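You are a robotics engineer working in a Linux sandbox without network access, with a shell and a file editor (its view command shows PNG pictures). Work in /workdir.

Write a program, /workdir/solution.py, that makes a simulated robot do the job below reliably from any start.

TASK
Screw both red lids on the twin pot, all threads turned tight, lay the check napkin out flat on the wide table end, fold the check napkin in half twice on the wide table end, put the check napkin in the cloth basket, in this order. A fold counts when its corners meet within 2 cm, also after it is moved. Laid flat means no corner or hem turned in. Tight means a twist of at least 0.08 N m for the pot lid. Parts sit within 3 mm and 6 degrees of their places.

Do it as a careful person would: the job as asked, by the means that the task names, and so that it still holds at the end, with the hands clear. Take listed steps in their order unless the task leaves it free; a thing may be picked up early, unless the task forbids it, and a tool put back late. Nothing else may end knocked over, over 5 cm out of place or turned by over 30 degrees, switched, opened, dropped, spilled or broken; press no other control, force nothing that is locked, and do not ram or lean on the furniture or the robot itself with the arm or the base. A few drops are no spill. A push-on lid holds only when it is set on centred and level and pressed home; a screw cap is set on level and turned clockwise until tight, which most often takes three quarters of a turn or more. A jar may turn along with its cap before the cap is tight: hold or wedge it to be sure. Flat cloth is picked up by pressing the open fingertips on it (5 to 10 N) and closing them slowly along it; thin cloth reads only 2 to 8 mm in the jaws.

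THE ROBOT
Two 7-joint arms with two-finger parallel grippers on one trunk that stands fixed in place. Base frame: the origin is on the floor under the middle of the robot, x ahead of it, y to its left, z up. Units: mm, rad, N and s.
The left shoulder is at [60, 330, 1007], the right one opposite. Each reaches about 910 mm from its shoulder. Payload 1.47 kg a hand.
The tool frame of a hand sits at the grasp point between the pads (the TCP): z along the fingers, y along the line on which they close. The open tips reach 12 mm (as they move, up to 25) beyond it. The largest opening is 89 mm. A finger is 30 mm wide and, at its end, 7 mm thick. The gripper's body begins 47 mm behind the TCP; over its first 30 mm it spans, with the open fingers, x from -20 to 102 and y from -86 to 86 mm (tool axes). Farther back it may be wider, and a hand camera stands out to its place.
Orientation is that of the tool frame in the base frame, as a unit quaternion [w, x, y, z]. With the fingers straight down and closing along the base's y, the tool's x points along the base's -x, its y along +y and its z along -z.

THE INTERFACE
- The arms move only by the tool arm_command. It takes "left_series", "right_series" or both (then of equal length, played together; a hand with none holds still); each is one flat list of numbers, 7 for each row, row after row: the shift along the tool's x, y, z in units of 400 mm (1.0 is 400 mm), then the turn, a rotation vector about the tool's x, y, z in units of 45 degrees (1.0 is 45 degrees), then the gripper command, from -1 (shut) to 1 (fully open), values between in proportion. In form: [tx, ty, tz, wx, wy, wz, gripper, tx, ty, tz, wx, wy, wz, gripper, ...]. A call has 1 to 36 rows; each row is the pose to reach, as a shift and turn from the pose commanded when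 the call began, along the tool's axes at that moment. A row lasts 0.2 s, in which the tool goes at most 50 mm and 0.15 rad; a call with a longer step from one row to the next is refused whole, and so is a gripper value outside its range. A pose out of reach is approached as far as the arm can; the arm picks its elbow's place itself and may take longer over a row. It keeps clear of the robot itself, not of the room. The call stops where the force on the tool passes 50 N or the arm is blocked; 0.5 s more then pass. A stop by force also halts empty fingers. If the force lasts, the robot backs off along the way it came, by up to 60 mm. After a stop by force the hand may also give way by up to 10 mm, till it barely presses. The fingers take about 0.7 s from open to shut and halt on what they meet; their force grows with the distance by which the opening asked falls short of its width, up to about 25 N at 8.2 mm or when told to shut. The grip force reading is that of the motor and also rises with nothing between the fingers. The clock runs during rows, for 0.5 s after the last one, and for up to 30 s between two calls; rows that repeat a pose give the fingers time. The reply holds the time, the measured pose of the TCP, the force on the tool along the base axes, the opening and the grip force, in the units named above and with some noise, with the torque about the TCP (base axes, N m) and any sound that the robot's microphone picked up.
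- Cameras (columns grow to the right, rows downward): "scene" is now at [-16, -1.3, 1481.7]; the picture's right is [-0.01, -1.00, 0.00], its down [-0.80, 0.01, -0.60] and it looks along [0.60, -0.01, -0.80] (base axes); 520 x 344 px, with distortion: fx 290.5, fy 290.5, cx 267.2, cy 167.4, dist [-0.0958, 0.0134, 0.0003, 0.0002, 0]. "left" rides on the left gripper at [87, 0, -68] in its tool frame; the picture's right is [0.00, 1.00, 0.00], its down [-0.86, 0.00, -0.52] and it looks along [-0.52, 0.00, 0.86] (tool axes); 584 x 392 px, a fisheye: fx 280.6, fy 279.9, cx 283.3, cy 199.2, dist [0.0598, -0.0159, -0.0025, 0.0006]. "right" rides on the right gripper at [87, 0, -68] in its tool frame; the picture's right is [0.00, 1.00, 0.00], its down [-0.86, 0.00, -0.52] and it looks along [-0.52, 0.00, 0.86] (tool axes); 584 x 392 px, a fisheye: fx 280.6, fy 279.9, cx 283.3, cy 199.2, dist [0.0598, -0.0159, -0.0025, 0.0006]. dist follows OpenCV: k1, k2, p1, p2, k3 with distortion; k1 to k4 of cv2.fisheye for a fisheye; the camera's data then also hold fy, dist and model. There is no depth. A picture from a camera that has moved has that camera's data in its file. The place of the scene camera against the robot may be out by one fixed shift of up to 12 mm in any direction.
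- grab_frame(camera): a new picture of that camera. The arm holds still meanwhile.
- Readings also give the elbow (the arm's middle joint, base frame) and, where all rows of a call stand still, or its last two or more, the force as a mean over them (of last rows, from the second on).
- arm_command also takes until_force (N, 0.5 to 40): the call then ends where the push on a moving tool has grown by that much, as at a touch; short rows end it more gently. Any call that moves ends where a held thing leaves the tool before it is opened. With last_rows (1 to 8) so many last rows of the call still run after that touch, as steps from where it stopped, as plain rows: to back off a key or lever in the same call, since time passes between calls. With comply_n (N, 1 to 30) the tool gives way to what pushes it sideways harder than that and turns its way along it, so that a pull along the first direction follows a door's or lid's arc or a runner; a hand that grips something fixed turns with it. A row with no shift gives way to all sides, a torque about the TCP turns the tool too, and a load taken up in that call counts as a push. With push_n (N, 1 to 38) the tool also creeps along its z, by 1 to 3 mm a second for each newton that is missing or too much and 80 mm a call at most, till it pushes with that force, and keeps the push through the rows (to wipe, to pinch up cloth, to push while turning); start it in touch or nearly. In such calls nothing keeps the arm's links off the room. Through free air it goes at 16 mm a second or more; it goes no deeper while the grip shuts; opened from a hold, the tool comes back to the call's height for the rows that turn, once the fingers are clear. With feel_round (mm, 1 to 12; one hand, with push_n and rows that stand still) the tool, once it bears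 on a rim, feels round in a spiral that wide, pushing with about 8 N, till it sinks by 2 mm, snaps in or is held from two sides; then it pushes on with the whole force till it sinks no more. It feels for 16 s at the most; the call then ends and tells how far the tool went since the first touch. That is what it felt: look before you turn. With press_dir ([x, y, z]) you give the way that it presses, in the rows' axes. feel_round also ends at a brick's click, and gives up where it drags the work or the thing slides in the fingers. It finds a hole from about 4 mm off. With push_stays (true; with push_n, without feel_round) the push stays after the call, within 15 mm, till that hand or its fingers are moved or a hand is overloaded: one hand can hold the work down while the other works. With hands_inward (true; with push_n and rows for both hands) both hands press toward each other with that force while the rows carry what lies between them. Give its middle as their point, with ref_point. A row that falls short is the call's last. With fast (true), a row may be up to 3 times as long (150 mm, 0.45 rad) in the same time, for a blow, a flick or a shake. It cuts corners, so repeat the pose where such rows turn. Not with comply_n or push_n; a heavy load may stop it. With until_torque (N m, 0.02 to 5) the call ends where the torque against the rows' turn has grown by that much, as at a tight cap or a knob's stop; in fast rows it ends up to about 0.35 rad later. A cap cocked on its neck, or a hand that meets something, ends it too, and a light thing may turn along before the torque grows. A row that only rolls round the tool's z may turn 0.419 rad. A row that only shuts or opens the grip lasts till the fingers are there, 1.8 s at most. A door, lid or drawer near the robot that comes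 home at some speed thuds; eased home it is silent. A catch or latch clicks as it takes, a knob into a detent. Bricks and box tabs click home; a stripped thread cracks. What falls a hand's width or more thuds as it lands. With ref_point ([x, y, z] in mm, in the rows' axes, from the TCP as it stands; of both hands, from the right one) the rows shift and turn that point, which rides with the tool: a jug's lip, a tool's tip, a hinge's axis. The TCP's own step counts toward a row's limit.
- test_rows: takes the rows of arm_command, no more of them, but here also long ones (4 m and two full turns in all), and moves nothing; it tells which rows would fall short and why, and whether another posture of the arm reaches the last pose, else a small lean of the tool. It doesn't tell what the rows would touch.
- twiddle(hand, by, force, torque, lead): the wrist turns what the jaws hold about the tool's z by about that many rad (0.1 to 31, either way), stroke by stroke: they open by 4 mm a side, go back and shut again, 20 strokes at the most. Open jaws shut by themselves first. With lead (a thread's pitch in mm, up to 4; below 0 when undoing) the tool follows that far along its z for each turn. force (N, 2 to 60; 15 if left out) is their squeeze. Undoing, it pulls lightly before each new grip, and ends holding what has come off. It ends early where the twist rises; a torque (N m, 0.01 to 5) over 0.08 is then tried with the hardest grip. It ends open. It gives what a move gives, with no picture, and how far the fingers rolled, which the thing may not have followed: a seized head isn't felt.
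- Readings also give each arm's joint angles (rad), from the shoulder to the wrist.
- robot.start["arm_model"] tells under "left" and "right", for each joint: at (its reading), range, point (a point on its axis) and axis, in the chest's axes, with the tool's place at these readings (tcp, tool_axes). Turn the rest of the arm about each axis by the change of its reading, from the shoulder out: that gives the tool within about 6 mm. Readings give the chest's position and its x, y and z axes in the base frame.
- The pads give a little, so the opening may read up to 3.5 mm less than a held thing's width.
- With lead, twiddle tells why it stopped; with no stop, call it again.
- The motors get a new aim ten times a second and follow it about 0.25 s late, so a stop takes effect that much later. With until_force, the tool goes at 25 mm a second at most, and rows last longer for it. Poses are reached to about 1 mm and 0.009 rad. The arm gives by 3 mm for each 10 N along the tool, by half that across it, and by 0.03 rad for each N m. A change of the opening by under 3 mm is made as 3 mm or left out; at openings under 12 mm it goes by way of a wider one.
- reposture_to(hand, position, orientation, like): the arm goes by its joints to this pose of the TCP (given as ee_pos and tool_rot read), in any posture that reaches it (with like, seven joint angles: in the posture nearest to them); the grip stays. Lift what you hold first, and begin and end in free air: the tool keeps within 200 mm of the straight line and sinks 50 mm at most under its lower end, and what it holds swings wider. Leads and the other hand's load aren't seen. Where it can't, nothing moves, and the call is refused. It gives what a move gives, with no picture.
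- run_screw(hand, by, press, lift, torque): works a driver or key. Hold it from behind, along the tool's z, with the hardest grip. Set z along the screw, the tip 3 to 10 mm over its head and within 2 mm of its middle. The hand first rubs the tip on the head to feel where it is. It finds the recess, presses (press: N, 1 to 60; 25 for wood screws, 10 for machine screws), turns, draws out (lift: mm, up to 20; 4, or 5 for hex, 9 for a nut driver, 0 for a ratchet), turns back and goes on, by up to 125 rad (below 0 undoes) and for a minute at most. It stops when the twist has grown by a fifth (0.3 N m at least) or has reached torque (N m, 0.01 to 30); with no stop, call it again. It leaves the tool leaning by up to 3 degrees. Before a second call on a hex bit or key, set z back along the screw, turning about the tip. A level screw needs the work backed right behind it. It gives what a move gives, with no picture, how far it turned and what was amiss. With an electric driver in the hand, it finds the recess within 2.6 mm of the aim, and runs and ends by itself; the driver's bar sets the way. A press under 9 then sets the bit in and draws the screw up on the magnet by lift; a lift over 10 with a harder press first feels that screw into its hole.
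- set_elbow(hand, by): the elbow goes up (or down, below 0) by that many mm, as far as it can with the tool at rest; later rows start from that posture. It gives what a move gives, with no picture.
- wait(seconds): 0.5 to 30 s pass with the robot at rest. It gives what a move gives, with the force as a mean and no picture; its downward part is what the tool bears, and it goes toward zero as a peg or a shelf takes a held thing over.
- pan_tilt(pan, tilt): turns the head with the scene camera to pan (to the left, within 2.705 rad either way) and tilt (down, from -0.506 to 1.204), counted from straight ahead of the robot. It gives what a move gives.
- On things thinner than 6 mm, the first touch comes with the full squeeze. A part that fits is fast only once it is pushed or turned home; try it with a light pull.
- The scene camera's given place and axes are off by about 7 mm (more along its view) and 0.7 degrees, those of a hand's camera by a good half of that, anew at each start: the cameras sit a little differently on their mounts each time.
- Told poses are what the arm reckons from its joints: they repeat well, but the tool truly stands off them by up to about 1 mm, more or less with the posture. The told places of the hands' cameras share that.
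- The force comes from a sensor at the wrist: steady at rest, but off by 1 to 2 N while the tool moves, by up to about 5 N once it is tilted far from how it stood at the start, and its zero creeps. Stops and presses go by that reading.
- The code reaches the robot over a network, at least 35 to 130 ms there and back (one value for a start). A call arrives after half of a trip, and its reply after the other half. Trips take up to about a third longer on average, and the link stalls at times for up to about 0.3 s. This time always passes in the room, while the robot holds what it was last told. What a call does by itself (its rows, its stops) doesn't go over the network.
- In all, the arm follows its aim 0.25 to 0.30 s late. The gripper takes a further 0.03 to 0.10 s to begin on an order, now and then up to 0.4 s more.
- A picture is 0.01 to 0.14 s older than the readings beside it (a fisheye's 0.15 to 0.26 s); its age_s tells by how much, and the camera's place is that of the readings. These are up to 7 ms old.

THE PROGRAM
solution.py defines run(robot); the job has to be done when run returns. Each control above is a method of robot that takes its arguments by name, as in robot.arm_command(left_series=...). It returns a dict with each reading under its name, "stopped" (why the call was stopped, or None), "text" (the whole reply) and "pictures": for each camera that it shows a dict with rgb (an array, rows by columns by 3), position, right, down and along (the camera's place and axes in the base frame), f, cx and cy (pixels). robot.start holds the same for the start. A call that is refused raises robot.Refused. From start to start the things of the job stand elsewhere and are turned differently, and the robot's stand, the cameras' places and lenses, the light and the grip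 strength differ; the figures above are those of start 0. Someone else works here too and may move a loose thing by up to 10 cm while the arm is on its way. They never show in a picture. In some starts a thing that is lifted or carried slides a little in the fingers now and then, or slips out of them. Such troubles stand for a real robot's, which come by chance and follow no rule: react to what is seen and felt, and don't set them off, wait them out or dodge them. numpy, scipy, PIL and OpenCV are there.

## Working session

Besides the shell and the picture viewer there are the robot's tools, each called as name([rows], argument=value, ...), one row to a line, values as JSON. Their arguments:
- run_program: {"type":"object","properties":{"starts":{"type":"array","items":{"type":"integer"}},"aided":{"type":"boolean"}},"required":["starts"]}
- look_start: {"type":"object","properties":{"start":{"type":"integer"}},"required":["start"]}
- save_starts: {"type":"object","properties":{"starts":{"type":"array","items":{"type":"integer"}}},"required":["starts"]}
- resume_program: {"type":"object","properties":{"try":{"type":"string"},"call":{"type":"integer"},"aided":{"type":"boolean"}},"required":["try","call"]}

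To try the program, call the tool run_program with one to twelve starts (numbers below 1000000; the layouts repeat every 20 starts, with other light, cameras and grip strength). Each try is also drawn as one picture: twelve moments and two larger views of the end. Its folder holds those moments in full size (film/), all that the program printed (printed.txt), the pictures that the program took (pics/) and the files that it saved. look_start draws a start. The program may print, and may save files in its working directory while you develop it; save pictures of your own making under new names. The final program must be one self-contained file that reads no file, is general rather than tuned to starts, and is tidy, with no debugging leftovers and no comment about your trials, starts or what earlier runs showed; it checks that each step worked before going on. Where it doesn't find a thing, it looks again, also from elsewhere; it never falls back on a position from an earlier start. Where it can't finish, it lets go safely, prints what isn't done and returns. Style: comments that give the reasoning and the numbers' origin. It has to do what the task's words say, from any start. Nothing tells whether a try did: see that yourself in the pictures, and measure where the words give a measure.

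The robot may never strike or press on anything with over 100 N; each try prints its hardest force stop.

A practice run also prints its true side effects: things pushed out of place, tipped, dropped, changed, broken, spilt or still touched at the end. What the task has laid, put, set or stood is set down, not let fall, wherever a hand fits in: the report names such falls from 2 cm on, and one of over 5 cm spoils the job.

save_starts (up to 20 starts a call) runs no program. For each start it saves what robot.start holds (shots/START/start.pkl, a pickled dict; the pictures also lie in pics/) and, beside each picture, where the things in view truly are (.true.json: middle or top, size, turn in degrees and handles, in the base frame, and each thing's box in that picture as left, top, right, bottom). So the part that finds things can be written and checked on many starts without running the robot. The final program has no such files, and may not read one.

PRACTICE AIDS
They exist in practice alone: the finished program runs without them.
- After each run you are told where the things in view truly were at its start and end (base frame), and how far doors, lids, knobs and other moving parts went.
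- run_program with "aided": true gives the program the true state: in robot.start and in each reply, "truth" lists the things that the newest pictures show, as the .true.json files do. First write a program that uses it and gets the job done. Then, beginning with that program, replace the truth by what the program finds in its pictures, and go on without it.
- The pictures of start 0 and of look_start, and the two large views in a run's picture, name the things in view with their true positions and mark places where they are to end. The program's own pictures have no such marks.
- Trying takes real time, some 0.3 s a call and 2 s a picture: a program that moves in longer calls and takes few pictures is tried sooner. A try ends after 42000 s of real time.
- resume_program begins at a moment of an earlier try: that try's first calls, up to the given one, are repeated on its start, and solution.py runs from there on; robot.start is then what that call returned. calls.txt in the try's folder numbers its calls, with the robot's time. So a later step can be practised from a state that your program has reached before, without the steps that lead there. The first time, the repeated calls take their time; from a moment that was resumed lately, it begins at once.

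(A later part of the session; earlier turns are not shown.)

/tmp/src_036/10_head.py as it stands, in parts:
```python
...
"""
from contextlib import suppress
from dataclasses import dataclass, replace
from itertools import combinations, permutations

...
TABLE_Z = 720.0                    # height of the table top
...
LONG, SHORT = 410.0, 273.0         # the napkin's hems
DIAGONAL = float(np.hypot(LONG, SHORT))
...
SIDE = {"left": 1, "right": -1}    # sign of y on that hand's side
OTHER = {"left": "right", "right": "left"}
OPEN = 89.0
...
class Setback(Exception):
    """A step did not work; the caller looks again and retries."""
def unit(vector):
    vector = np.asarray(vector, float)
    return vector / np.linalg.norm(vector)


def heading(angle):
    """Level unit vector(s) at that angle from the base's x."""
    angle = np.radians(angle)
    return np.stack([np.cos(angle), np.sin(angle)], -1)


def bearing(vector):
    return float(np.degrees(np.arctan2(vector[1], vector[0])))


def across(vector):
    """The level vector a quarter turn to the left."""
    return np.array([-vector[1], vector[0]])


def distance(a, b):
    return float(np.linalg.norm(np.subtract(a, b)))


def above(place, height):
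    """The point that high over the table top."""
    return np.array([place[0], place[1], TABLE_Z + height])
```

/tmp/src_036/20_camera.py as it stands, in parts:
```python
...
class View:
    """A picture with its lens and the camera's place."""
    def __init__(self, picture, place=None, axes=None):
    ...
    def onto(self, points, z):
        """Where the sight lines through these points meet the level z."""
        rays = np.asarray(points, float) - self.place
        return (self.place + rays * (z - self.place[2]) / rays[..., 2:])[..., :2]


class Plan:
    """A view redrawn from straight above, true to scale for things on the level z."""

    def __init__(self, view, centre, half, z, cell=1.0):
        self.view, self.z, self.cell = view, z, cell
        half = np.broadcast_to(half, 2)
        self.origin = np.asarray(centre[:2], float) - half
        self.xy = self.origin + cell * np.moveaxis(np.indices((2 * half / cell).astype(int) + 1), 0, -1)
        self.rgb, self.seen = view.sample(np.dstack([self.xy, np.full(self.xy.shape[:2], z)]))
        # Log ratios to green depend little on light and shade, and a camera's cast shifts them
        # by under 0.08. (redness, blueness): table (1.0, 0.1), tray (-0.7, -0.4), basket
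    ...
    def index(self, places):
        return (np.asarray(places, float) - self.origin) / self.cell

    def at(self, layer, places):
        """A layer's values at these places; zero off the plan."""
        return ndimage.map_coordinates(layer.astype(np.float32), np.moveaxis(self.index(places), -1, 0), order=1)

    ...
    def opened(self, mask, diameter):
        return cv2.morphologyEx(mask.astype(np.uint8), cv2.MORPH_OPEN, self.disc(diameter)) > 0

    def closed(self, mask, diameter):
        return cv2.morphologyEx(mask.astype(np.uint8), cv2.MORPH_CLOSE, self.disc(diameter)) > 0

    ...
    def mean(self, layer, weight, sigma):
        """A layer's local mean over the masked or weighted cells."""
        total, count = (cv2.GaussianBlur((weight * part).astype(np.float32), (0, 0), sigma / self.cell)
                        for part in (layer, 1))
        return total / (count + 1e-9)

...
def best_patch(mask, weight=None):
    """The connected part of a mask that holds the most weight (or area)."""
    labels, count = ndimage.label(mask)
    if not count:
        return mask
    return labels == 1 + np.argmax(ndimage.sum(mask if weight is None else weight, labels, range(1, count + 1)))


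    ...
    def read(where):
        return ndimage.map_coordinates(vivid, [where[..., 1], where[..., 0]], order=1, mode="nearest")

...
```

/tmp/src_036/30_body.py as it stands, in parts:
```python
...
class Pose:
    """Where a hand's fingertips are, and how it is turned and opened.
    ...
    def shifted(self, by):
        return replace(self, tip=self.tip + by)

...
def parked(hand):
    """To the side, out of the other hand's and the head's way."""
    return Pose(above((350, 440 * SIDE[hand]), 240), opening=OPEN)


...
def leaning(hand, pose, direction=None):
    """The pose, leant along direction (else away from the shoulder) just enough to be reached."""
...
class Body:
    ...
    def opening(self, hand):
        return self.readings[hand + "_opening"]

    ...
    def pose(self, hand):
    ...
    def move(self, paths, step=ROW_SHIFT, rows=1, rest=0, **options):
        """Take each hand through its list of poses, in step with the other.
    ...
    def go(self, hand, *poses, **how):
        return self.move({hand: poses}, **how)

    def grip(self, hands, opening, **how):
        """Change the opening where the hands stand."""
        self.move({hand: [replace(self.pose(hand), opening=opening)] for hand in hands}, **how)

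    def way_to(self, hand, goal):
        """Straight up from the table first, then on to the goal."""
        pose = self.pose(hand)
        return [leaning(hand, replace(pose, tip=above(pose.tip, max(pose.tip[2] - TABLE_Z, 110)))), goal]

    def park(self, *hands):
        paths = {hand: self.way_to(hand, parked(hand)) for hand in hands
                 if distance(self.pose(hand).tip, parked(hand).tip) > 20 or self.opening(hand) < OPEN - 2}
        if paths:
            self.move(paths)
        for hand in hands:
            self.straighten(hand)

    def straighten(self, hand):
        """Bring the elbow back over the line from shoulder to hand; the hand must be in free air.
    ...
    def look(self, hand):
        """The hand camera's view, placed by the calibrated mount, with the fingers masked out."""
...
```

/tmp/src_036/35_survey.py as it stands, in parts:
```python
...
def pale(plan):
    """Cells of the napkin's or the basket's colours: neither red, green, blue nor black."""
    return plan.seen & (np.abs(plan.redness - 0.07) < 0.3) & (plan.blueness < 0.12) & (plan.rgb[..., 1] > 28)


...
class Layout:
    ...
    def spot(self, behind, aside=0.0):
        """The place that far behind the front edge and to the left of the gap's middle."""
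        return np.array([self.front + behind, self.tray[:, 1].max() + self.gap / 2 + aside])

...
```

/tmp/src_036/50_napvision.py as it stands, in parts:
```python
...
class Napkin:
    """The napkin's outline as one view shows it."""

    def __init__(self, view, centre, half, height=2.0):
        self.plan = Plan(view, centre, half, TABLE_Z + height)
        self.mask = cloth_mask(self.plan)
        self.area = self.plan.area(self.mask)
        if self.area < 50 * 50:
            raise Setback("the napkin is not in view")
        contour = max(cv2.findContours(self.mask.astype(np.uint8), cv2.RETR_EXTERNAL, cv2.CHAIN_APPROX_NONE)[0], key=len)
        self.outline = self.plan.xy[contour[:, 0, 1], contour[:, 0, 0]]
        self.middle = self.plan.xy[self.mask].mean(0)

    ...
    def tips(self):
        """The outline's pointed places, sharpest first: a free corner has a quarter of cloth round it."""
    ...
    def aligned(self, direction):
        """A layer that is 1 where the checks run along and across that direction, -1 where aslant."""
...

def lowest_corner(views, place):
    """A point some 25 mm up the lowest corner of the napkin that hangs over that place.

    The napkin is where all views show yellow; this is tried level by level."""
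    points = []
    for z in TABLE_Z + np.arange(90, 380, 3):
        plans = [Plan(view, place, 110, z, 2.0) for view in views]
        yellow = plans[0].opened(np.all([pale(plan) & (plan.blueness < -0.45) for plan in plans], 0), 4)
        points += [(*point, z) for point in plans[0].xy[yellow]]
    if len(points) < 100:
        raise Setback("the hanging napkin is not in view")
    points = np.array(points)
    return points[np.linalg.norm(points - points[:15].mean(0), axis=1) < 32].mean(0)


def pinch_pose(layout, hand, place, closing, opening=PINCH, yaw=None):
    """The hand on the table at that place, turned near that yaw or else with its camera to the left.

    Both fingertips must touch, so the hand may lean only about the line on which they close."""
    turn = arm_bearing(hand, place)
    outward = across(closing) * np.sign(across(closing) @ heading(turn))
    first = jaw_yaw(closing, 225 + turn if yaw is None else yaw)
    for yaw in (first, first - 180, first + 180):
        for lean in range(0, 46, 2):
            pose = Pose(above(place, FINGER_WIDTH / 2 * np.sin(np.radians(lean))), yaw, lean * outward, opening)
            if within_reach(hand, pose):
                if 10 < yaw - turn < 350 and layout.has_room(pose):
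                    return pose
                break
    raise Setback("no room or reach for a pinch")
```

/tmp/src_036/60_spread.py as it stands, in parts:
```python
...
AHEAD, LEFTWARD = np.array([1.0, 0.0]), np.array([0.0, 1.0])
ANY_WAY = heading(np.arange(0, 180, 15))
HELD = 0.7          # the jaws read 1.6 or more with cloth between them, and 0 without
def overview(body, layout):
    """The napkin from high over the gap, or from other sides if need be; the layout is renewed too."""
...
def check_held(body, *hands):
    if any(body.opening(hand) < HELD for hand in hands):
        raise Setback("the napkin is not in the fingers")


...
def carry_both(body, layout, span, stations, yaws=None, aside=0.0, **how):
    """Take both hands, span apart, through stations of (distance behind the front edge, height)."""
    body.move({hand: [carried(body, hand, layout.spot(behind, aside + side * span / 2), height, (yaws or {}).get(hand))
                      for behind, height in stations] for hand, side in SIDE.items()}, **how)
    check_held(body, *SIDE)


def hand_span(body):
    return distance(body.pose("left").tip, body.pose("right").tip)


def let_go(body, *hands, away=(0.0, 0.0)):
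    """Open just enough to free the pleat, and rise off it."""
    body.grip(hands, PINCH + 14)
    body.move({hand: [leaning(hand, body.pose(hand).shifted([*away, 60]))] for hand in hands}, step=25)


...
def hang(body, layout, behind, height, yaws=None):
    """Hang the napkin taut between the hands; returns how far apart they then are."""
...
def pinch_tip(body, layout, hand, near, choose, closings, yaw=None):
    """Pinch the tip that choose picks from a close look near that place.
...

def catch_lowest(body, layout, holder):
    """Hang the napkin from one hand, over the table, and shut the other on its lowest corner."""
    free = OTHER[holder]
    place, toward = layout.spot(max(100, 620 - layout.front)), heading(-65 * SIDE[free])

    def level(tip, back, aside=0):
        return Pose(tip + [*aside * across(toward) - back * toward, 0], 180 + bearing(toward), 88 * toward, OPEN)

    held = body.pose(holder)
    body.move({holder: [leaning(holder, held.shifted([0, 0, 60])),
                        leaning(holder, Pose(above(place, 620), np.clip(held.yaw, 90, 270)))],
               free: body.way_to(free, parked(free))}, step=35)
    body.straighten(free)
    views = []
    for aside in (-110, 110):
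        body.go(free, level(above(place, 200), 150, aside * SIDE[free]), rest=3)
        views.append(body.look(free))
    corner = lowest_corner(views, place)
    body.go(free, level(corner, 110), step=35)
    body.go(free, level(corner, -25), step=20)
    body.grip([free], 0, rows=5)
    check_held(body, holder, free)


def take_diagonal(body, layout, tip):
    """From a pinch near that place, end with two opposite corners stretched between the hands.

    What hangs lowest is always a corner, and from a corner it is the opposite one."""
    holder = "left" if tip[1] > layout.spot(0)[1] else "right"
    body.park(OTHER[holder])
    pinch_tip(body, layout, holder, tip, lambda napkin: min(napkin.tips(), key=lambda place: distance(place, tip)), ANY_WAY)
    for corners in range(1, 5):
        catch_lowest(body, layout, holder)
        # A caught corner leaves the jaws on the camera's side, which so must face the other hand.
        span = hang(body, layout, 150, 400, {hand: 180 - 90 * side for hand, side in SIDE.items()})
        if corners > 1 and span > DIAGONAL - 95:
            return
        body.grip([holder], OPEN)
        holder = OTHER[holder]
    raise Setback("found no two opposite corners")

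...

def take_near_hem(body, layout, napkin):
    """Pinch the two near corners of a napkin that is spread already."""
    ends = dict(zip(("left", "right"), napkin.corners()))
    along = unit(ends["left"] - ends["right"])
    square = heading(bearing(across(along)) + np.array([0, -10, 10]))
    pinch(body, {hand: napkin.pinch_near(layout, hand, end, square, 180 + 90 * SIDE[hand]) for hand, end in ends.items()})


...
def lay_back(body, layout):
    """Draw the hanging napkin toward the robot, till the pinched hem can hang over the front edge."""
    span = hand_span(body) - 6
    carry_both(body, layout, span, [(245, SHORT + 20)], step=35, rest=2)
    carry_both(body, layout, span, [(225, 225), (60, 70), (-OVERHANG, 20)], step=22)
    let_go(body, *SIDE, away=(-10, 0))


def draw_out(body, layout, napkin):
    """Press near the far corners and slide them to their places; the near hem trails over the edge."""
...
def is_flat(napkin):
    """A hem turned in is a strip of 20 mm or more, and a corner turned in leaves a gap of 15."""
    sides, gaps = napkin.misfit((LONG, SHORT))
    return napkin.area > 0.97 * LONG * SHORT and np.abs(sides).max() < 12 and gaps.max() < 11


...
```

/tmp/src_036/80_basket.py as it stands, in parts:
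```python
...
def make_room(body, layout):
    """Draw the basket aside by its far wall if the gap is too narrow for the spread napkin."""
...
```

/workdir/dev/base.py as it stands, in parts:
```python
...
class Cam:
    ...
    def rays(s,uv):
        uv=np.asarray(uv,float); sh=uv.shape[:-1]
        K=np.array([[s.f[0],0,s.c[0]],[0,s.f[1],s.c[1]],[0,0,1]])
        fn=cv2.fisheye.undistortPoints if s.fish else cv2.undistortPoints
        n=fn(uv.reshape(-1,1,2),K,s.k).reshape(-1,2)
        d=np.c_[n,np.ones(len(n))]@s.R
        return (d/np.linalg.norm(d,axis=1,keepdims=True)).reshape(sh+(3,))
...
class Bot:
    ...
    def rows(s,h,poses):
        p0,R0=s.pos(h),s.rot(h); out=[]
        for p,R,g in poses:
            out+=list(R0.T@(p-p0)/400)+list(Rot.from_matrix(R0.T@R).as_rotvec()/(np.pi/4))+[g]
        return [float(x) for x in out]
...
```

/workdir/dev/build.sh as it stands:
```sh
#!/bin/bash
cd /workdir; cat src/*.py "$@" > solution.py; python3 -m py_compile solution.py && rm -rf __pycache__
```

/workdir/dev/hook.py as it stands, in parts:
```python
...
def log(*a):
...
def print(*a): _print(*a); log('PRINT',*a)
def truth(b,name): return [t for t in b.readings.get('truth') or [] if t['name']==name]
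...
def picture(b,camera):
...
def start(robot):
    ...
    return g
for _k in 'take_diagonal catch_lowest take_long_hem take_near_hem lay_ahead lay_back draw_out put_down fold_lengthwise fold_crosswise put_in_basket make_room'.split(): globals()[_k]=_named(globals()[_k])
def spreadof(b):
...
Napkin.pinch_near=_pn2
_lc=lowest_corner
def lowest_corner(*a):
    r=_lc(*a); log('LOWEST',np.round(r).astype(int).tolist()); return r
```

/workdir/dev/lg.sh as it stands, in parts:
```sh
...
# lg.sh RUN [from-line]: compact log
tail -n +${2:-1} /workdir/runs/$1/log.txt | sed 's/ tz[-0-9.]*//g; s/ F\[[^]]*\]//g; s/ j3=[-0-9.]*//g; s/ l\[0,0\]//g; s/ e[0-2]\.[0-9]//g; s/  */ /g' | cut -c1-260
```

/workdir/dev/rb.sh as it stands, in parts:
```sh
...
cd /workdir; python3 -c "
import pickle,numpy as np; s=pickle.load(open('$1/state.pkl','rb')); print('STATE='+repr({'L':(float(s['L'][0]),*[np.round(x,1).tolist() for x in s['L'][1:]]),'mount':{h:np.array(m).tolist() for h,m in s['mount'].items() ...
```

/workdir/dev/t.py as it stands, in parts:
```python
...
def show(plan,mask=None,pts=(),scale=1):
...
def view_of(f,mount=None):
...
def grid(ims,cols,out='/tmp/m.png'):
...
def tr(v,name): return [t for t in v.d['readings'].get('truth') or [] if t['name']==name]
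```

```bash
cd /workdir; python3 - <<'EOF'
import re
def sub(f,a,b,n=1):
    s=open(f).read(); assert a in s,(f,a); open(f,'w').write(s.replace(a,b) if n==0 else s.replace(a,b,n))
sub('src/10_head.py',"from contextlib import suppress\n","from contextlib import suppress\nfrom copy import copy\n")
sub('src/20_camera.py','''        return (self.place + rays * (z - self.place[2]) / rays[..., 2:])[..., :2]
''','''        return (self.place + rays * (z - self.place[2]) / rays[..., 2:])[..., :2]

    def turned(self, axes):
        """The same view in other axes, given as rows."""
        view = copy(self)
        view.place, view.axes = axes @ self.place, self.axes @ axes.T
        return view


def wall_axes(toward):
    """Up, left and back: in these axes a sheet that hangs across that direction lies level."""
    return np.array([[0, 0, 1], [*across(toward), 0], [*-toward, 0]])
''')
s=open('src/50_napvision.py').read()
s=s.replace('''    def __init__(self, view, centre, half, height=2.0):
        self.plan = Plan(view, centre, half, TABLE_Z + height)
''','''    def __init__(self, view, centre, half, z=TABLE_Z + 2):
        self.plan = Plan(view, centre, half, z)
''')
a=s.index('def lowest_corner'); b=s.index('def pinch_pose')
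s=s[:a]+'''def lowest_corner(views, place, toward):
    """Where the sight lines to the lowest yellow of the napkin that hangs over that place meet.

    Also returns by how much they miss each other: two low corners may each be lowest in one view."""
    axes = wall_axes(toward)
    centre, sights = axes @ above(place, 250), []
    for view in views:
        plan = Plan(view.turned(axes), centre, (160, 200), centre[2])
        yellow = plan.opened(pale(plan) & (plan.blueness < -0.35) & (plan.redness > -0.05), 4)
        points = plan.xy[yellow & best_patch(plan.closed(yellow, 22), yellow)]
        if len(points) < 200:
            return None, np.inf
        lowest = points[points[:, 0] < points[:, 0].min() + 5].mean(0)
        sights.append(unit(np.array([*lowest, centre[2]]) @ axes - view.place))
    apart = views[1].place - views[0].place
    lengths = np.linalg.lstsq(np.transpose([sights[0], -sights[1]]), apart, rcond=None)[0]
    ends = [view.place + length * sight for view, length, sight in zip(views, lengths, sights)]
    return np.mean(ends, 0), distance(*ends)


'''+s[b:]
open('src/50_napvision.py','w').write(s)

s=open('src/60_spread.py').read()
a=s.index('def catch_lowest'); b=s.index('def take_near_hem')
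s=s[:a]+'''def catch_lowest(body, layout, holder):
    """Hang the napkin from one hand, over the table, and shut the other on its lowest corner."""
    free = OTHER[holder]
    place, toward = layout.spot(max(100, 620 - layout.front)), heading(-65 * SIDE[free])

    def level(tip, back, aside=0):
        return Pose(tip + [*aside * across(toward) - back * toward, 0], 180 + bearing(toward), 88 * toward, OPEN)

    held, height = body.pose(holder), 620
    body.move({holder: [leaning(holder, held.shifted([0, 0, 60])),
                        leaning(holder, Pose(above(place, height), np.clip(held.yaw, 120, 240)))],
               free: body.way_to(free, parked(free))}, step=35)
    body.straighten(free)
    for attempt in range(4):
        views = []
        for aside in (-110, 110):
            body.go(free, level(above(place, 200), 150, aside * SIDE[free]), rest=3)
            views.append(body.look(free))
        corner, miss = lowest_corner(views, place, toward)
        check_held(body, holder)
        if corner is None:
            height -= 130
        elif miss < 18 + 6 * attempt and distance(corner[:2], place) < 130 and corner[2] > TABLE_Z + 125:
            body.go(free, level(corner + [0, 0, 10], 110), step=35)
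            body.go(free, level(corner + [0, 0, 10], -25), step=20)
            body.grip([free], 0, rows=5)
            if body.opening(free) >= HELD:
                return
            body.go(free, level(corner, 150), step=25)
        # Turned, the napkin shows its corners from another side.
        body.go(holder, leaning(holder, Pose(above(place, max(height, 430)), (180, 110, 250, 180)[attempt])))
    raise Setback("the hanging napkin's corner can't be caught")


def swap_to_flap(body, layout):
    """Lay the stretched diagonal down, and move one hand on to the corner of the upper half.

    The halves hang together. Drawn over the front edge, their corners come last and lie out flat."""
    span = min(hand_span(body) - 40, layout.gap - 45)
    carry_both(body, layout, span, [(-15, 290), (-15, 170), (215, 45), (275, 18)], step=25, rest=2)
    flaps = Napkin(View(body.picture("scene")), layout.spot(150), (190, 290))
    grips = {hand: body.pose(hand).tip[:2] for hand in SIDE}
    middle = np.mean(list(grips.values()), 0)

    def flap_corner(napkin, hand):
        """On that hand's side, the point with the longest way round from grip to grip."""
        points = napkin.outline[SIDE[hand] * (napkin.outline[:, 1] - middle[1]) > 15]
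        if not len(points):
            raise Setback("the halves don't lie out")
        return points[sum(np.linalg.norm(points - grip, axis=1) for grip in grips.values()).argmax()]

    corners = {hand: flap_corner(flaps, hand) for hand in SIDE}
    hems = {hand: unit(grips[OTHER[hand]] - corner) for hand, corner in corners.items()}
    # Where the halves overlap, the checks run along the upper one's hems.
    overlap = middle + np.array([[-x, y] for x in (55, 80, 105) for y in (-30, 0, 30)])
    hand = upper_half(flaps, hems, overlap)
    let_go(body, hand)
    pinch_tip(body, layout, hand, corners[hand], lambda napkin: flap_corner(napkin, hand),
              heading(bearing(hems[hand]) + np.array([90, 80, 100, 70, 110])), bearing(hems[hand]))
    return hand


def upper_half(flaps, hems, overlap):
    return max(SIDE, key=lambda hand: flaps.plan.at(flaps.aligned(hems[hand]), overlap).mean())


def hangs_open(body):
    """Whether the head sees the whole napkin hang between the hands, with nothing slung over the hem."""
    axes = wall_axes(AHEAD)
    centre = axes @ (np.mean([body.pose(hand).tip for hand in SIDE], 0) - [0, 0, SHORT / 2])
    return Napkin(View(body.picture("scene")).turned(axes), centre, (190, 260), centre[2]).area > 0.75 * LONG * SHORT


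def take_long_hem(body, layout, tip):
    """From a pinch near that place, end with the napkin hanging open by a long hem.

    What hangs lowest is always a corner, and from a corner it is the opposite one."""
    holder = "left" if tip[1] > layout.spot(0)[1] else "right"
    body.park(OTHER[holder])
    pinch_tip(body, layout, holder, tip, lambda napkin: min(napkin.tips(), key=lambda place: distance(place, tip)), ANY_WAY)
    for attempt in range(8):
        catch_lowest(body, layout, holder)
        holder = OTHER[holder]
        # A caught corner leaves the jaws on the camera's side, which so must face the other hand.
        # Each grip lies 15 to 35 mm in from its corner.
        if hang(body, layout, 150, 400, {hand: 180 - 90 * side for hand, side in SIDE.items()}) > DIAGONAL - 60:
            holder = swap_to_flap(body, layout)
            span = hang(body, layout, 260, SHORT + 20, {OTHER[holder]: 180 + 90 * SIDE[holder]})
            if LONG - 90 < span < LONG + 10 and hangs_open(body):
                return
        body.grip([OTHER[holder]], OPEN)
    raise Setback("found no long hem")


'''+s[b:]
s=s.replace('''    carry_both(body, layout, span, [(245, SHORT + 20)], step=35, rest=2)
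    carry_both(body, layout, span, [(225, 225), (60, 70), (-OVERHANG, 20)], step=22)
''','''    carry_both(body, layout, span, [(315, SHORT + 5)], step=35, rest=2)
    carry_both(body, layout, span, [(255, 228), (195, 195), (40, 60), (-OVERHANG, 20)], step=22)
''')
open('src/60_spread.py','w').write(s)

s=open('dev/hook.py').read()
s=s.replace("'take_diagonal catch_lowest take_long_hem","'swap_to_flap catch_lowest take_long_hem")
a=s.index('_lc=lowest_corner')
s=s[:a]+'''_lc=lowest_corner
def lowest_corner(*a):
    r=_lc(*a); log('LOWEST',None if r[0] is None else np.round(r[0]).astype(int).tolist(),np.round(r[1])); return r
_uh=upper_half
def upper_half(f,hems,o):
    r=_uh(f,hems,o); log('UPPER',r,{h:(round(bearing(hems[h])),round(float(f.plan.at(f.aligned(hems[h]),o).mean()),2)) for h in SIDE}); return r
_ho=hangs_open
def hangs_open(b):
    r=_ho(b); log('OPEN',r); return r
'''
open('dev/hook.py','w').write(s)
EOF
cat > dev/c2.py <<'EOF'
def run(robot):
    global OVERHANG
    b,L=start(robot)
    OVERHANG=[10,25,40][int(abs(robot.start['left_ee_pos'][0])*10)%3]; print('overhang',OVERHANG)
    try:
        n=overview(b,L); make_room(b,L)
        take_long_hem(b,L,n.tips()[0]); lay_back(b,L); draw_out(b,L,overview(b,L))
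        n=overview(b,L); print('flat?',is_flat(n),b.readings['clock'],truth(b,'check napkin')[0]['lies_open'],spreadof(b))
    except Setback as e: print('SETBACK',e)
    print(b.readings['clock'],round(_time.time()-_T0))
EOF
sed -i 's/for attempt in range(8):\n        catch/X/' src/60_spread.py
cat > /tmp/y.py <<'EOF'
exec(open('/workdir/dev/t.py').read())
F=open('/tmp/side.txt').read().split()
for a,b in zip(F[::2],F[1::2]):
    vs=[view_of(a),view_of(b)]; h=vs[0].d['camera']; c=np.array(tr(vs[1],'check napkin')[0]['own_corners'])
    place=vs[0].b.pose(OTHER[h]).tip[:2]
    x,res=lowest_corner(vs,place,heading(-65*SIDE[h]))
    print(a[9:],'err',np.round(x-c[c[:,2].argmin()]),round(res), 'low',np.sort(c[:,2])[:2]-720)
EOF
python3 /tmp/y.py
```

```text
start41/v012_left.pkl err [-4. -3. 10.] 0 low [193. 280.]
start41/v023_right.pkl err [-38. -38.   2.] 37 low [214. 295.]
start42/v019_left.pkl err [ -5. -13.  22.] 10 low [202. 254.]
start42/v030_right.pkl err [  0. -11.  18.] 19 low [240. 350.]
start45/v013_left.pkl err [-1.  0. 22.] 5 low [168. 255.]
start45/v024_right.pkl err [ 1. -3.  7.] 0 low [204. 285.]
start36/v013_left.pkl err [ 1.  3. 20.] 3 low [165. 252.]
start36/v024_right.pkl err [-17. -27.  16.] 27 low [211. 309.]
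```

```bash
cd /workdir; sed -i 's/miss < 18 + 6 \* attempt/miss < 20 + 6 * attempt/; s/corner + \[0, 0, 10\]/corner + [0, 0, 6]/g' src/60_spread.py
dev/build.sh dev/hook.py dev/c2.py; sed -i 's/    for attempt in range(8):/    for attempt in range(5):/' solution.py
```

```text
(no output)
```

run_program(starts=[41,42,45,36,20,23,24,31], aided=true)

```text
start 41: the program ran to its end; ended at 80 s after 29 calls; force stops 0; side effects: cover cloth is still touched; picture: runs/037_start41/film.png
truly, at the start (base frame, mm): twin pot middle [733.0, -419.0, 759.0], turned -90.0 degrees; pot lid middle [627.0, -375.0, 731.0], turned -90.0 degrees; pot lid middle [628.0, -465.0, 731.0], turned -90.0 degrees; check napkin middle [731.0, -79.0, 739.0], its own corners [[668.0, -26.0, 724.0], [710.0, -160.0, 731.0], [683.0, -190.0, 738.0], [775.0, -6.0, 721.0]], 30% lying open; wide table end top [715.0, -100.0, 720.0], turned 90.0 degrees; cloth basket top [667.0, 238.0, 724.0], turned -89.0 degrees; cloth basket middle [667.0, 238.0, 737.0], turned -89.0 degrees
truly, at the end (base frame, mm): twin pot middle [733.0, -419.0, 759.0], turned -90.0 degrees; pot lid middle [627.0, -375.0, 731.0], turned -90.0 degrees; pot lid middle [628.0, -465.0, 731.0], turned -90.0 degrees; check napkin middle [744.0, -116.0, 746.0], its own corners [[805.0, 124.0, 725.0], [627.0, -236.0, 733.0], [769.0, -320.0, 826.0], [650.0, -6.0, 730.0]], 39% lying open; wide table end top [715.0, -100.0, 720.0], turned 90.0 degrees; cloth basket top [668.0, 241.0, 724.0], turned -89.0 degrees; pot tray middle [678.0, -420.0, 726.0], turned -90.0 degrees; cloth basket middle [668.0, 241.0, 737.0], turned -89.0 degrees; square plate middle [1080.0, -201.0, 738.0], turned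 90.0 degrees; wide bowl middle [1062.0, 24.0, 761.0], turned 90.0 degrees; peanut roll middle [1114.0, -164.0, 729.0], turned 123.0 degrees; food container middle [810.0, -690.0, 746.0], turned 94.0 degrees; peanut roll middle [1121.0, -154.0, 729.0], turned 123.0 degrees; peanut roll middle [1130.0, -147.0, 729.0], turned 123.0 degrees; ribbed bowl middle [1070.0, 179.0, 761.0], turned 90.0 degrees; dish cloth middle [631.0, -701.0, 723.0], its own corners [[694.0, -757.0, 721.0], [695.0, -750.0, 723.0], [692.0, -750.0, 724.0], [689.0, -755.0, 725.0]], 27% lying open
overhang 25
SETBACK stopped in row 4 (left hand): the held thing left the tool; the commanded pose is now the measured one
80.2 580

start 42: the program ran to its end; ended at 194 s after 79 calls; force stops 0; side effects: cover cloth is still touched; picture: runs/037_start42/film.png
truly, at the start (base frame, mm): twin pot middle [538.0, -239.0, 759.0], turned -95.0 degrees; pot lid middle [438.0, -185.0, 731.0], turned -95.0 degrees; pot lid middle [429.0, -274.0, 731.0], turned -95.0 degrees; check napkin middle [531.0, 70.0, 739.0], its own corners [[468.0, 124.0, 724.0], [510.0, -10.0, 731.0], [483.0, -41.0, 738.0], [575.0, 144.0, 721.0]], 30% lying open; wide table end top [515.0, 50.0, 720.0], turned 90.0 degrees; cloth basket top [478.0, 393.0, 724.0], turned -101.0 degrees; cloth basket middle [478.0, 393.0, 737.0], turned -101.0 degrees; pot tray middle [483.0, -234.0, 726.0], turned -95.0 degrees; pastry brush middle [645.0, 590.0, 726.0], turned -94.0 degrees
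truly, at the end (base frame, mm): twin pot middle [538.0, -239.0, 759.0], turned -95.0 degrees; pot lid middle [438.0, -185.0, 731.0], turned -95.0 degrees; pot lid middle [429.0, -274.0, 731.0], turned -95.0 degrees; check napkin middle [616.0, 56.0, 1107.0], its own corners [[599.0, 85.0, 1098.0], [557.0, 32.0, 883.0], [639.0, 103.0, 955.0], [615.0, 41.0, 1331.0]], 12% lying open; wide table end top [515.0, 50.0, 720.0], turned 90.0 degrees; cloth basket top [483.0, 423.0, 724.0], turned -101.0 degrees; pot tray middle [483.0, -234.0, 726.0], turned -95.0 degrees; food container middle [610.0, -540.0, 746.0], turned 94.0 degrees; dish cloth middle [431.0, -551.0, 723.0], its own corners [[494.0, -607.0, 721.0], [495.0, -600.0, 723.0], [492.0, -600.0, 724.0], [489.0, -605.0, 725.0]], 27% lying open
overhang 10
SETBACK the hanging napkin's corner can't be caught
193.9 1320

start 45: the program ran to its end; ended at 307 s after 111 calls; force stops 0; side effects: cover cloth is still touched; picture: runs/037_start45/film.png
truly, at the start (base frame, mm): twin pot middle [594.0, -239.0, 759.0], turned -90.0 degrees; pot lid middle [489.0, -194.0, 731.0], turned -90.0 degrees; pot lid middle [489.0, -284.0, 731.0], turned -90.0 degrees; check napkin middle [581.0, 70.0, 739.0], its own corners [[518.0, 124.0, 724.0], [560.0, -10.0, 731.0], [533.0, -41.0, 738.0], [625.0, 144.0, 721.0]], 30% lying open; wide table end top [565.0, 50.0, 720.0], turned 90.0 degrees; cloth basket top [500.0, 425.0, 724.0], turned -94.0 degrees; pot tray middle [539.0, -239.0, 726.0], turned -90.0 degrees; cloth basket middle [500.0, 425.0, 737.0], turned -94.0 degrees
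truly, at the end (base frame, mm): twin pot middle [594.0, -239.0, 759.0], turned -90.0 degrees; pot lid middle [489.0, -194.0, 731.0], turned -90.0 degrees; pot lid middle [489.0, -284.0, 731.0], turned -90.0 degrees; check napkin middle [646.0, 255.0, 838.0], its own corners [[651.0, 354.0, 841.0], [642.0, 305.0, 740.0], [684.0, 182.0, 725.0], [625.0, 260.0, 1010.0]], 12% lying open; wide table end top [565.0, 50.0, 720.0], turned 90.0 degrees; cloth basket top [500.0, 425.0, 724.0], turned -94.0 degrees; pot tray middle [539.0, -239.0, 726.0], turned -90.0 degrees; cloth basket middle [500.0, 425.0, 737.0], turned -94.0 degrees; wide bowl middle [912.0, 174.0, 761.0], turned 90.0 degrees; ribbed bowl middle [920.0, 329.0, 761.0], turned 90.0 degrees; pastry wrapper middle [912.0, 165.0, 730.0], its own corners [[941.0, 154.0, 732.0], [925.0, 190.0, 728.0], [886.0, 178.0, 726.0], [903.0, 135.0, 730.0]], 100% lying open; pastry wrapper middle [919.0, 166.0, 730.0], its own corners [[955.0, 163.0, 734.0], [927.0, 197.0, 726.0], [885.0, 172.0, 726.0], [907.0, 134.0, 730.0]], 100% lying open; square plate middle [930.0, -51.0, 738.0], turned 90.0 degrees; pastry wrapper middle [916.0, 153.0, 729.0], its own corners [[944.0, 136.0, 735.0], [937.0, 175.0, 728.0], [888.0, 169.0, 725.0], [893.0, 132.0, 729.0]], 100% lying open; pastry wrapper middle [931.0, 177.0, 727.0], its own corners [[966.0, 167.0, 740.0], [945.0, 207.0, 732.0], [895.0, 186.0, 725.0], [913.0, 150.0, 727.0]], 100% lying open; pastry wrapper middle [930.0, 166.0, 729.0], its own corners [[964.0, 148.0, 743.0], [943.0, 191.0, 728.0], [898.0, 184.0, 726.0], [912.0, 143.0, 728.0]], 100% lying open
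overhang 25
SETBACK found no long hem
307.3 2223

start 36: the program ran to its end; ended at 300 s after 101 calls; force stops 0; side effects: cover cloth is still touched; picture: runs/037_start36/film.png
truly, at the start (base frame, mm): twin pot middle [533.0, -192.0, 759.0], turned -86.0 degrees; pot lid middle [425.0, -155.0, 731.0], turned -86.0 degrees; pot lid middle [432.0, -245.0, 731.0], turned -86.0 degrees; check napkin middle [531.0, 120.0, 739.0], its own corners [[468.0, 174.0, 724.0], [510.0, 40.0, 731.0], [483.0, 9.0, 738.0], [575.0, 194.0, 721.0]], 30% lying open; wide table end top [515.0, 100.0, 720.0], turned 90.0 degrees; cloth basket top [443.0, 497.0, 724.0], turned -91.0 degrees; pot tray middle [478.0, -197.0, 726.0], turned -86.0 degrees; cloth basket middle [443.0, 497.0, 737.0], turned -91.0 degrees
truly, at the end (base frame, mm): twin pot middle [533.0, -192.0, 759.0], turned -86.0 degrees; pot lid middle [425.0, -155.0, 731.0], turned -86.0 degrees; pot lid middle [432.0, -245.0, 731.0], turned -86.0 degrees; check napkin middle [478.0, 315.0, 910.0], its own corners [[495.0, 375.0, 956.0], [531.0, 293.0, 721.0], [431.0, 383.0, 731.0], [472.0, 345.0, 1076.0]], 15% lying open; wide table end top [515.0, 100.0, 720.0], turned 90.0 degrees; cloth basket top [443.0, 497.0, 724.0], turned -91.0 degrees; pot tray middle [478.0, -197.0, 726.0], turned -86.0 degrees; cloth basket middle [443.0, 497.0, 737.0], turned -91.0 degrees
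overhang 25
SETBACK found no long hem
299.9 2313

start 20: the program ran to its end; ended at 323 s after 112 calls; force stops 0; side effects: cover cloth is still touched; picture: runs/037_start20/film.png
truly, at the start (base frame, mm): twin pot middle [602.0, -281.0, 759.0], turned -98.0 degrees; pot lid middle [504.0, -222.0, 731.0], turned -98.0 degrees; pot lid middle [491.0, -311.0, 731.0], turned -98.0 degrees; check napkin middle [581.0, 20.0, 739.0], its own corners [[518.0, 74.0, 724.0], [560.0, -60.0, 731.0], [533.0, -91.0, 738.0], [625.0, 94.0, 721.0]], 30% lying open; wide table end top [565.0, 0.0, 720.0], turned 90.0 degrees; cloth basket top [538.0, 342.0, 724.0], turned -94.0 degrees; cloth basket middle [538.0, 342.0, 737.0], turned -94.0 degrees; pot tray middle [547.0, -274.0, 726.0], turned -98.0 degrees
truly, at the end (base frame, mm): twin pot middle [602.0, -281.0, 759.0], turned -98.0 degrees; pot lid middle [504.0, -222.0, 731.0], turned -98.0 degrees; pot lid middle [491.0, -311.0, 731.0], turned -98.0 degrees; check napkin middle [526.0, 113.0, 1008.0], its own corners [[525.0, 233.0, 1099.0], [497.0, 79.0, 799.0], [483.0, 13.0, 832.0], [519.0, 204.0, 1180.0]], 15% lying open; wide table end top [565.0, 0.0, 720.0], turned 90.0 degrees; cloth basket top [540.0, 371.0, 724.0], turned -94.0 degrees; pot tray middle [547.0, -274.0, 726.0], turned -98.0 degrees; cloth basket middle [540.0, 371.0, 737.0], turned -94.0 degrees
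overhang 10
SETBACK found no long hem
323.3 2492

start 23: the program ran to its end; ended at 383 s after 139 calls; force stops 0; side effects: cover cloth is still touched; picture: runs/037_start23/film.png
truly, at the start (base frame, mm): twin pot middle [687.0, -292.0, 759.0], turned -94.0 degrees; pot lid middle [586.0, -240.0, 731.0], turned -94.0 degrees; pot lid middle [579.0, -330.0, 731.0], turned -94.0 degrees; check napkin middle [681.0, 21.0, 739.0], its own corners [[618.0, 74.0, 724.0], [660.0, -60.0, 731.0], [633.0, -90.0, 738.0], [725.0, 94.0, 721.0]], 30% lying open; wide table end top [665.0, 0.0, 720.0], turned 90.0 degrees; cloth basket top [609.0, 397.0, 724.0], turned -94.0 degrees; cloth basket middle [609.0, 397.0, 737.0], turned -94.0 degrees; dish cloth middle [581.0, -601.0, 723.0], its own corners [[644.0, -657.0, 721.0], [645.0, -650.0, 723.0], [642.0, -650.0, 724.0], [639.0, -655.0, 725.0]], 27% lying open; food container middle [760.0, -590.0, 746.0], turned 94.0 degrees
truly, at the end (base frame, mm): twin pot middle [687.0, -292.0, 759.0], turned -94.0 degrees; pot lid middle [586.0, -240.0, 731.0], turned -94.0 degrees; pot lid middle [579.0, -330.0, 731.0], turned -94.0 degrees; check napkin middle [756.0, 236.0, 826.0], its own corners [[723.0, 248.0, 992.0], [813.0, 187.0, 735.0], [738.0, 222.0, 721.0], [795.0, 251.0, 795.0]], 12% lying open; wide table end top [665.0, 0.0, 720.0], turned 90.0 degrees; cloth basket top [609.0, 397.0, 724.0], turned -94.0 degrees; pot tray middle [632.0, -288.0, 726.0], turned -94.0 degrees; cloth basket middle [609.0, 397.0, 737.0], turned -94.0 degrees; ribbed bowl middle [1020.0, 279.0, 761.0], turned 90.0 degrees; wide bowl middle [1012.0, 124.0, 761.0], turned 90.0 degrees; square plate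 middle [1030.0, -101.0, 738.0], turned 90.0 degrees; pastry wrapper middle [1012.0, 115.0, 730.0], its own corners [[1041.0, 104.0, 732.0], [1025.0, 140.0, 728.0], [986.0, 128.0, 726.0], [1003.0, 85.0, 730.0]], 100% lying open; pastry wrapper middle [1019.0, 116.0, 730.0], its own corners [[1055.0, 113.0, 734.0], [1027.0, 147.0, 726.0], [985.0, 122.0, 726.0], [1007.0, 84.0, 730.0]], 100% lying open; pastry brush middle [795.0, 540.0, 726.0], turned -94.0 degrees; pastry wrapper middle [1016.0, 103.0, 729.0], its own corners [[1044.0, 86.0, 735.0], [1037.0, 125.0, 728.0], [988.0, 119.0, 725.0], [993.0, 82.0, 729.0]], 100% lying open; pastry wrapper middle [1031.0, 127.0, 727.0], its own corners [[1066.0, 117.0, 740.0], [1045.0, 157.0, 732.0], [995.0, 136.0, 725.0], [1013.0, 100.0, 727.0]], 100% lying open
overhang 10
SETBACK found no long hem
382.6 2751

start 24: the program ran to its end; ended at 127 s after 48 calls; force stops 0; side effects: none; picture: runs/037_start24/film.png
truly, at the start (base frame, mm): twin pot middle [580.0, -205.0, 759.0], turned -86.0 degrees; pot lid middle [472.0, -168.0, 731.0], turned -86.0 degrees; pot lid middle [479.0, -258.0, 731.0], turned -86.0 degrees; check napkin middle [581.0, 120.0, 739.0], its own corners [[518.0, 174.0, 724.0], [560.0, 40.0, 731.0], [533.0, 9.0, 738.0], [625.0, 194.0, 721.0]], 30% lying open; wide table end top [565.0, 100.0, 720.0], turned 90.0 degrees; cloth basket top [519.0, 438.0, 724.0], turned -85.0 degrees; cloth basket middle [519.0, 438.0, 737.0], turned -85.0 degrees; pot tray middle [525.0, -209.0, 726.0], turned -86.0 degrees
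truly, at the end (base frame, mm): twin pot middle [580.0, -205.0, 759.0], turned -86.0 degrees; pot lid middle [472.0, -168.0, 731.0], turned -86.0 degrees; pot lid middle [479.0, -258.0, 731.0], turned -86.0 degrees; check napkin middle [537.0, 108.0, 721.0], its own corners [[400.0, 311.0, 721.0], [397.0, -91.0, 726.0], [668.0, -103.0, 721.0], [669.0, 305.0, 721.0]], 99% lying open; wide table end top [565.0, 100.0, 720.0], turned 90.0 degrees; cloth basket top [518.0, 454.0, 724.0], turned -85.0 degrees; cloth basket middle [518.0, 454.0, 737.0], turned -85.0 degrees
overhang 25
flat? True 127.1 0.99 [402.0, 493.2, 269.1, 271.3, 480.4, 408.0]
127.1 790

start 31: the program ran to its end; ended at 135 s after 48 calls; force stops 0; side effects: none; picture: runs/037_start31/film.png
truly, at the start (base frame, mm): twin pot middle [638.0, -283.0, 759.0], turned -86.0 degrees; pot lid middle [531.0, -244.0, 731.0], turned -86.0 degrees; pot lid middle [536.0, -334.0, 731.0], turned -86.0 degrees; check napkin middle [631.0, 20.0, 739.0], its own corners [[568.0, 74.0, 724.0], [610.0, -60.0, 731.0], [583.0, -91.0, 738.0], [675.0, 94.0, 721.0]], 30% lying open; wide table end top [615.0, 0.0, 720.0], turned 90.0 degrees; cloth basket top [590.0, 350.0, 724.0], turned -92.0 degrees; cloth basket middle [590.0, 350.0, 737.0], turned -92.0 degrees; pot tray middle [583.0, -286.0, 726.0], turned -86.0 degrees
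truly, at the end (base frame, mm): twin pot middle [638.0, -283.0, 759.0], turned -86.0 degrees; pot lid middle [531.0, -244.0, 731.0], turned -86.0 degrees; pot lid middle [536.0, -334.0, 731.0], turned -86.0 degrees; check napkin middle [583.0, 53.0, 722.0], its own corners [[432.0, 231.0, 726.0], [446.0, -137.0, 727.0], [721.0, -146.0, 721.0], [661.0, 238.0, 720.0]], 91% lying open; wide table end top [615.0, 0.0, 720.0], turned 90.0 degrees; cloth basket top [591.0, 370.0, 724.0], turned -91.0 degrees; cloth basket middle [591.0, 370.0, 737.0], turned -91.0 degrees
overhang 40
flat? False 135.2 0.91 [368.3, 475.1, 229.2, 275.2, 432.3, 388.7]
135.2 932
```

```bash
cd /workdir; for s in 41 42 45 36 20 23 24 31; do echo "== $s"; grep -h "HANG\|LOWEST\|UPPER\|OPEN\|PRINT\|SEEN" runs/037_start$s/log.txt | sed 's/LOWEST/LW/; s/HANG/H/' | tr '\n' ';' | cut -c1-1100; echo; done
```

```text
== 41
PRINT overhang 25;SEEN [[640, -52], [712, -202], [855, -151], [798, 62]] sides [167, 151, 221, 194] gaps [8, 1, 17, 39] area 0.311;LW [708, -110, 942] 20.0;H 461  l:c0@29 r:c2@23;UPPER left {'left': (-67, 0.78), 'right': (63, -0.89)};PRINT SETBACK stopped in row 4 (left hand): the held thing left the tool; the commanded pose is now the measured one;PRINT 80.2 580;

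== 42
PRINT overhang 10;SEEN [[440, 99], [510, -54], [654, -3], [599, 210]] sides [168, 153, 220, 194] gaps [7, 2, 17, 40] area 0.311;LW [654, 52, 913] 18.0;H 421  l:c0@32 r:c2@23;LW [658, -35, 933] 3.0;H 481  l:c0@32 r:c2@23;UPPER left {'left': (-53, 0.04), 'right': (55, -0.55)};H 373  l:c3@18 r:c2@22;OPEN False;LW [535, 5, 911] 25.0;LW [542, -32, 917] 3.0;LW [529, 13, 912] 39.0;LW [555, -45, 946] 36.0;PRINT SETBACK the hanging napkin's corner can't be caught;PRINT 193.9 1320;

== 45
PRINT overhang 25;SEEN [[490, 99], [560, -52], [704, -2], [648, 211]] sides [166, 153, 220, 194] gaps [7, 2, 18, 38] area 0.311;LW [642, 55, 928] 13.0;H 470  l:c0@43 r:c2@22;UPPER left {'left': (-59, 0.26), 'right': (62, -0.57)};H 341  l:c3@19 r:c2@22;OPEN False;LW [563, -10, 978] 66.0;LW [546, -36, 971] 86.0;LW [609, 42, 1001] 2.0;H 378  l:c3@19 r:c2@33;LW [629, 62, 959] 11.0;H 474  l:c0@33 r:c2@33;UPPER left {'left': (-74, 0.04), 'right': (62, -0.04)};H 430  l:c0@83 r:c2@32;LW [600, 92, 964] 8.0;H 430  l:c0@83 r:c2@25;LW [590, 104, 877] 12.0;H 457  l:c0@30 r:c2@20;UPPER left {'left': (-64, 0.24), 'right': (59, -0.58)};H 352  l:c3@20 r:c2@22;OPEN False;PRINT SETBACK found no long hem;PRINT 307.3 2223;

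== 36
PRINT overhang 25;SEEN [[443, 148], [513, -2], [659, 45], [603, 262]] sides [165, 153, 224, 196] gaps [7, 1, 20, 40] area 0.312;LW [600, 205, 947] 4.0;H 450  l:c0@36 r:c2@22;UPPER left {'left': (-59, 0.29), 'right': (61, -0.6)};H 337  l:c3@20 r:c2@22;OPEN False;LW [587, 159, 939] 1.0;H 470  l:c3@21 r:c1@42;UPPER right {'left': (-61, -0.56), 'right': (70, 0.51)};H 373  l:c3@19 r:c2@20;OPEN False;LW [610, 157, 919] 4.0;H 419  l:c0@31 r:c2@24;LW [630, 59, 932] 1.0;H 489  l:c0@30 r:c2@27;UPPER right {'left': (-66, -0.68), 'right': (64, 0.61)};H 375  l:c0@26 r:c1@23;OPEN False;LW [609, 78, 922] 1.0;H 432  l:c3@45 r:c1@27;PRINT SETBACK found no long hem;PRINT 299.9 2313;

== 20
PRINT overhang 10;SEEN [[491, 49], [559, -101], [703, -55], [650, 160]] sides [165, 152, 221, 194] gaps [7, 1, 18, 39] area 0.308;LW [648, -54, 898] 1.0;H 441  l:c0@14 r:c2@25;UPPER left {'left': (-53, 0.17), 'right': (63, -0.68)};H 313  l:c3@23 r:c2@26;LW [570, -10, 946] 39.0;LW [582, -58, 949] 10.0;LW [566, 15, 937] 40.0;LW [676, 76, 920] 5.0;H 469  l:c3@21 r:c1@41;UPPER right {'left': (-57, -0.48), 'right': (61, 0.23)};H 367  l:c3@22 r:c2@61;OPEN False;LW [584, 43, 986] 2.0;H 334  l:c3@28 r:c2@71;LW [591, 7, 1010] 0.0;H 396  l:c3@28 r:c1@3;LW [667, 22, 1003] 8.0;H 405  l:c0@15 r:c1@3;PRINT SETBACK found no long hem;PRINT 323.3 2492;

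== 23
PRINT overhang 10;SEEN [[615, 80], [640, -56], [796, -143], [781, 138]] sides [138, 179, 281, 176] gaps [7, 15, 64, 30] area 0.303;LW [592, 97, 931] 10.0;H 461  l:c0@33 r:c2@21;UPPER left {'left': (-56, -0.17), 'right': (57, -0.96)};H 325  l:c3@36 r:c2@22;OPEN False;LW [623, 30, 898] 0.0;H 465  l:c3@28 r:c1@9;UPPER right {'left': (-60, -0.8), 'right': (58, 0.06)};H 373  l:c3@32 r:c2@41;OPEN False;LW [592, 73, 928] 13.0;H 410  l:c0@34 r:c2@66;LW [595, 19, 923] 8.0;H 451  l:c0@35 r:c2@23;UPPER left {'left': (-60, 0.37), 'right': (56, -0.94)};H 395  l:c3@16 r:c2@22;OPEN False;LW [599, -17, 945] 23.0;LW [599, -6, 942] 26.0;LW [598, -14, 942] 22.0;LW [596, 18, 933] 24.0;H 439  l:c3@16 r:c1@62;UPPER left {'left': (-78, 0.06), 'right': (64, -0.27)};H 391  l:c0@31 r:c1@60;OPEN False;PRINT SETBACK found no long hem;PRINT 382.6 2751;

== 24
PRINT overhang 25;SEEN [[490, 147], [560, -4], [698, 52], [649, 262]] sides [166, 148, 216, 196] gaps [7, 3, 11, 41] area 0.306;LW [671, 60, 892] 3.0;H 492  l:c0@29 r:c2@23;UPPER right {'left': (-52, -0.6), 'right': (54, -0.55)};H 397  l:c0@25 r:c1@22;OPEN True;SEEN [[349, 285], [349, -120], [582, -136], [580, 275]] sides [405, 233, 411, 231] gaps [5, 0, 0, 8] area 0.85;SEEN [[399, 314], [399, -92], [671, -103], [674, 308]] sides [406, 273, 412, 275] gaps [7, 1, 6, 7] area 1.006;PRINT flat? True 127.1 0.99 [402.0, 493.2, 269.1, 271.3, 480.4, 408.0];PRINT 127.1 790;

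== 31
PRINT overhang 40;SEEN [[541, 48], [612, -103], [757, -56], [701, 160]] sides [166, 152, 223, 195] gaps [8, 1, 19, 39] area 0.312;LW [652, -62, 896] 2.0;H 438  l:c0@14 r:c2@27;UPPER right {'left': (-57, -0.19), 'right': (64, 0.07)};H 375  l:c0@14 r:c1@26;OPEN True;SEEN [[400, 216], [404, -205], [628, -193], [571, 145]] sides [421, 225, 343, 185] gaps [22, 4, 14, 1] area 0.692;SEEN [[446, 234], [455, -142], [725, -150], [722, 242]] sides [376, 270, 392, 276] gaps [3, 0, 6, 41] area 0.936;PRINT flat? False 135.2 0.91 [368.3, 475.1, 229.2, 275.2, 432.3, 388.7];PRINT 135.2 932;
```

```bash
cd /workdir; for s in 42 45 36 20 23 24 31 41; do echo $s $(ls runs/037_start$s | grep scene | tr '\n' ' '); done
cat > dev/sc.py <<'EOF'
import sys
exec(open('/workdir/dev/t.py').read())
# sc.py cols scale pkls: scene pictures rectified: on the table if the hands are low, else on the hanging plane
ims=[]
for f in sys.argv[3:]:
    v=view_of(f); sc=float(sys.argv[2]); t=tr(v,'check napkin'); c=np.array(t[0]['own_corners']) if t else np.zeros((0,3))
    m=np.mean([v.b.pose(h).tip for h in SIDE],0)
    if m[2]<850: p=Plan(v,m[:2]-[110,0],(170,250),722,1/sc)
    else:
        ax=wall_axes(AHEAD); ce=ax@(m-[0,0,130]); p=Plan(v.turned(ax),ce,(170,250),ce[2],1/sc); c=c@ax.T
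    im=np.ascontiguousarray(show(p,None,c,1))
    for k,q in enumerate(c): cv2.putText(im,str(k),tuple((np.array(im.shape[1::-1])-p.index(q[:2])[::-1]+3).astype(int).tolist()),0,0.45,(255,255,0))
    cv2.putText(im,f[9:],(3,12),0,0.4,(255,255,0)); ims.append(im)
grid(ims,int(sys.argv[1]))
EOF
```

```text
42 v003_scene.pkl v039_scene.pkl v049_scene.pkl
45 v003_scene.pkl v022_scene.pkl v032_scene.pkl v066_scene.pkl v100_scene.pkl v110_scene.pkl
36 v003_scene.pkl v022_scene.pkl v032_scene.pkl v045_scene.pkl v055_scene.pkl v079_scene.pkl v088_scene.pkl
20 v003_scene.pkl v027_scene.pkl v068_scene.pkl v078_scene.pkl
23 v003_scene.pkl v021_scene.pkl v031_scene.pkl v044_scene.pkl v054_scene.pkl v078_scene.pkl v087_scene.pkl v123_scene.pkl v138_scene.pkl
24 v003_scene.pkl v028_scene.pkl v037_scene.pkl
31 v003_scene.pkl v027_scene.pkl v036_scene.pkl
41 v003_scene.pkl v021_scene.pkl
```

```bash
cd /workdir; python3 dev/sc.py 4 0.9 runs/037_start42/v0{39,49}_scene.pkl runs/037_start45/v0{22,32}_scene.pkl runs/037_start36/v0{22,32,45,55,79,88}_scene.pkl runs/037_start24/v0{28,37}_scene.pkl runs/037_start31/v0{27,36}_scene.pkl runs/037_start23/v0{44,54}_scene.pkl
```

```text
(no output)
```

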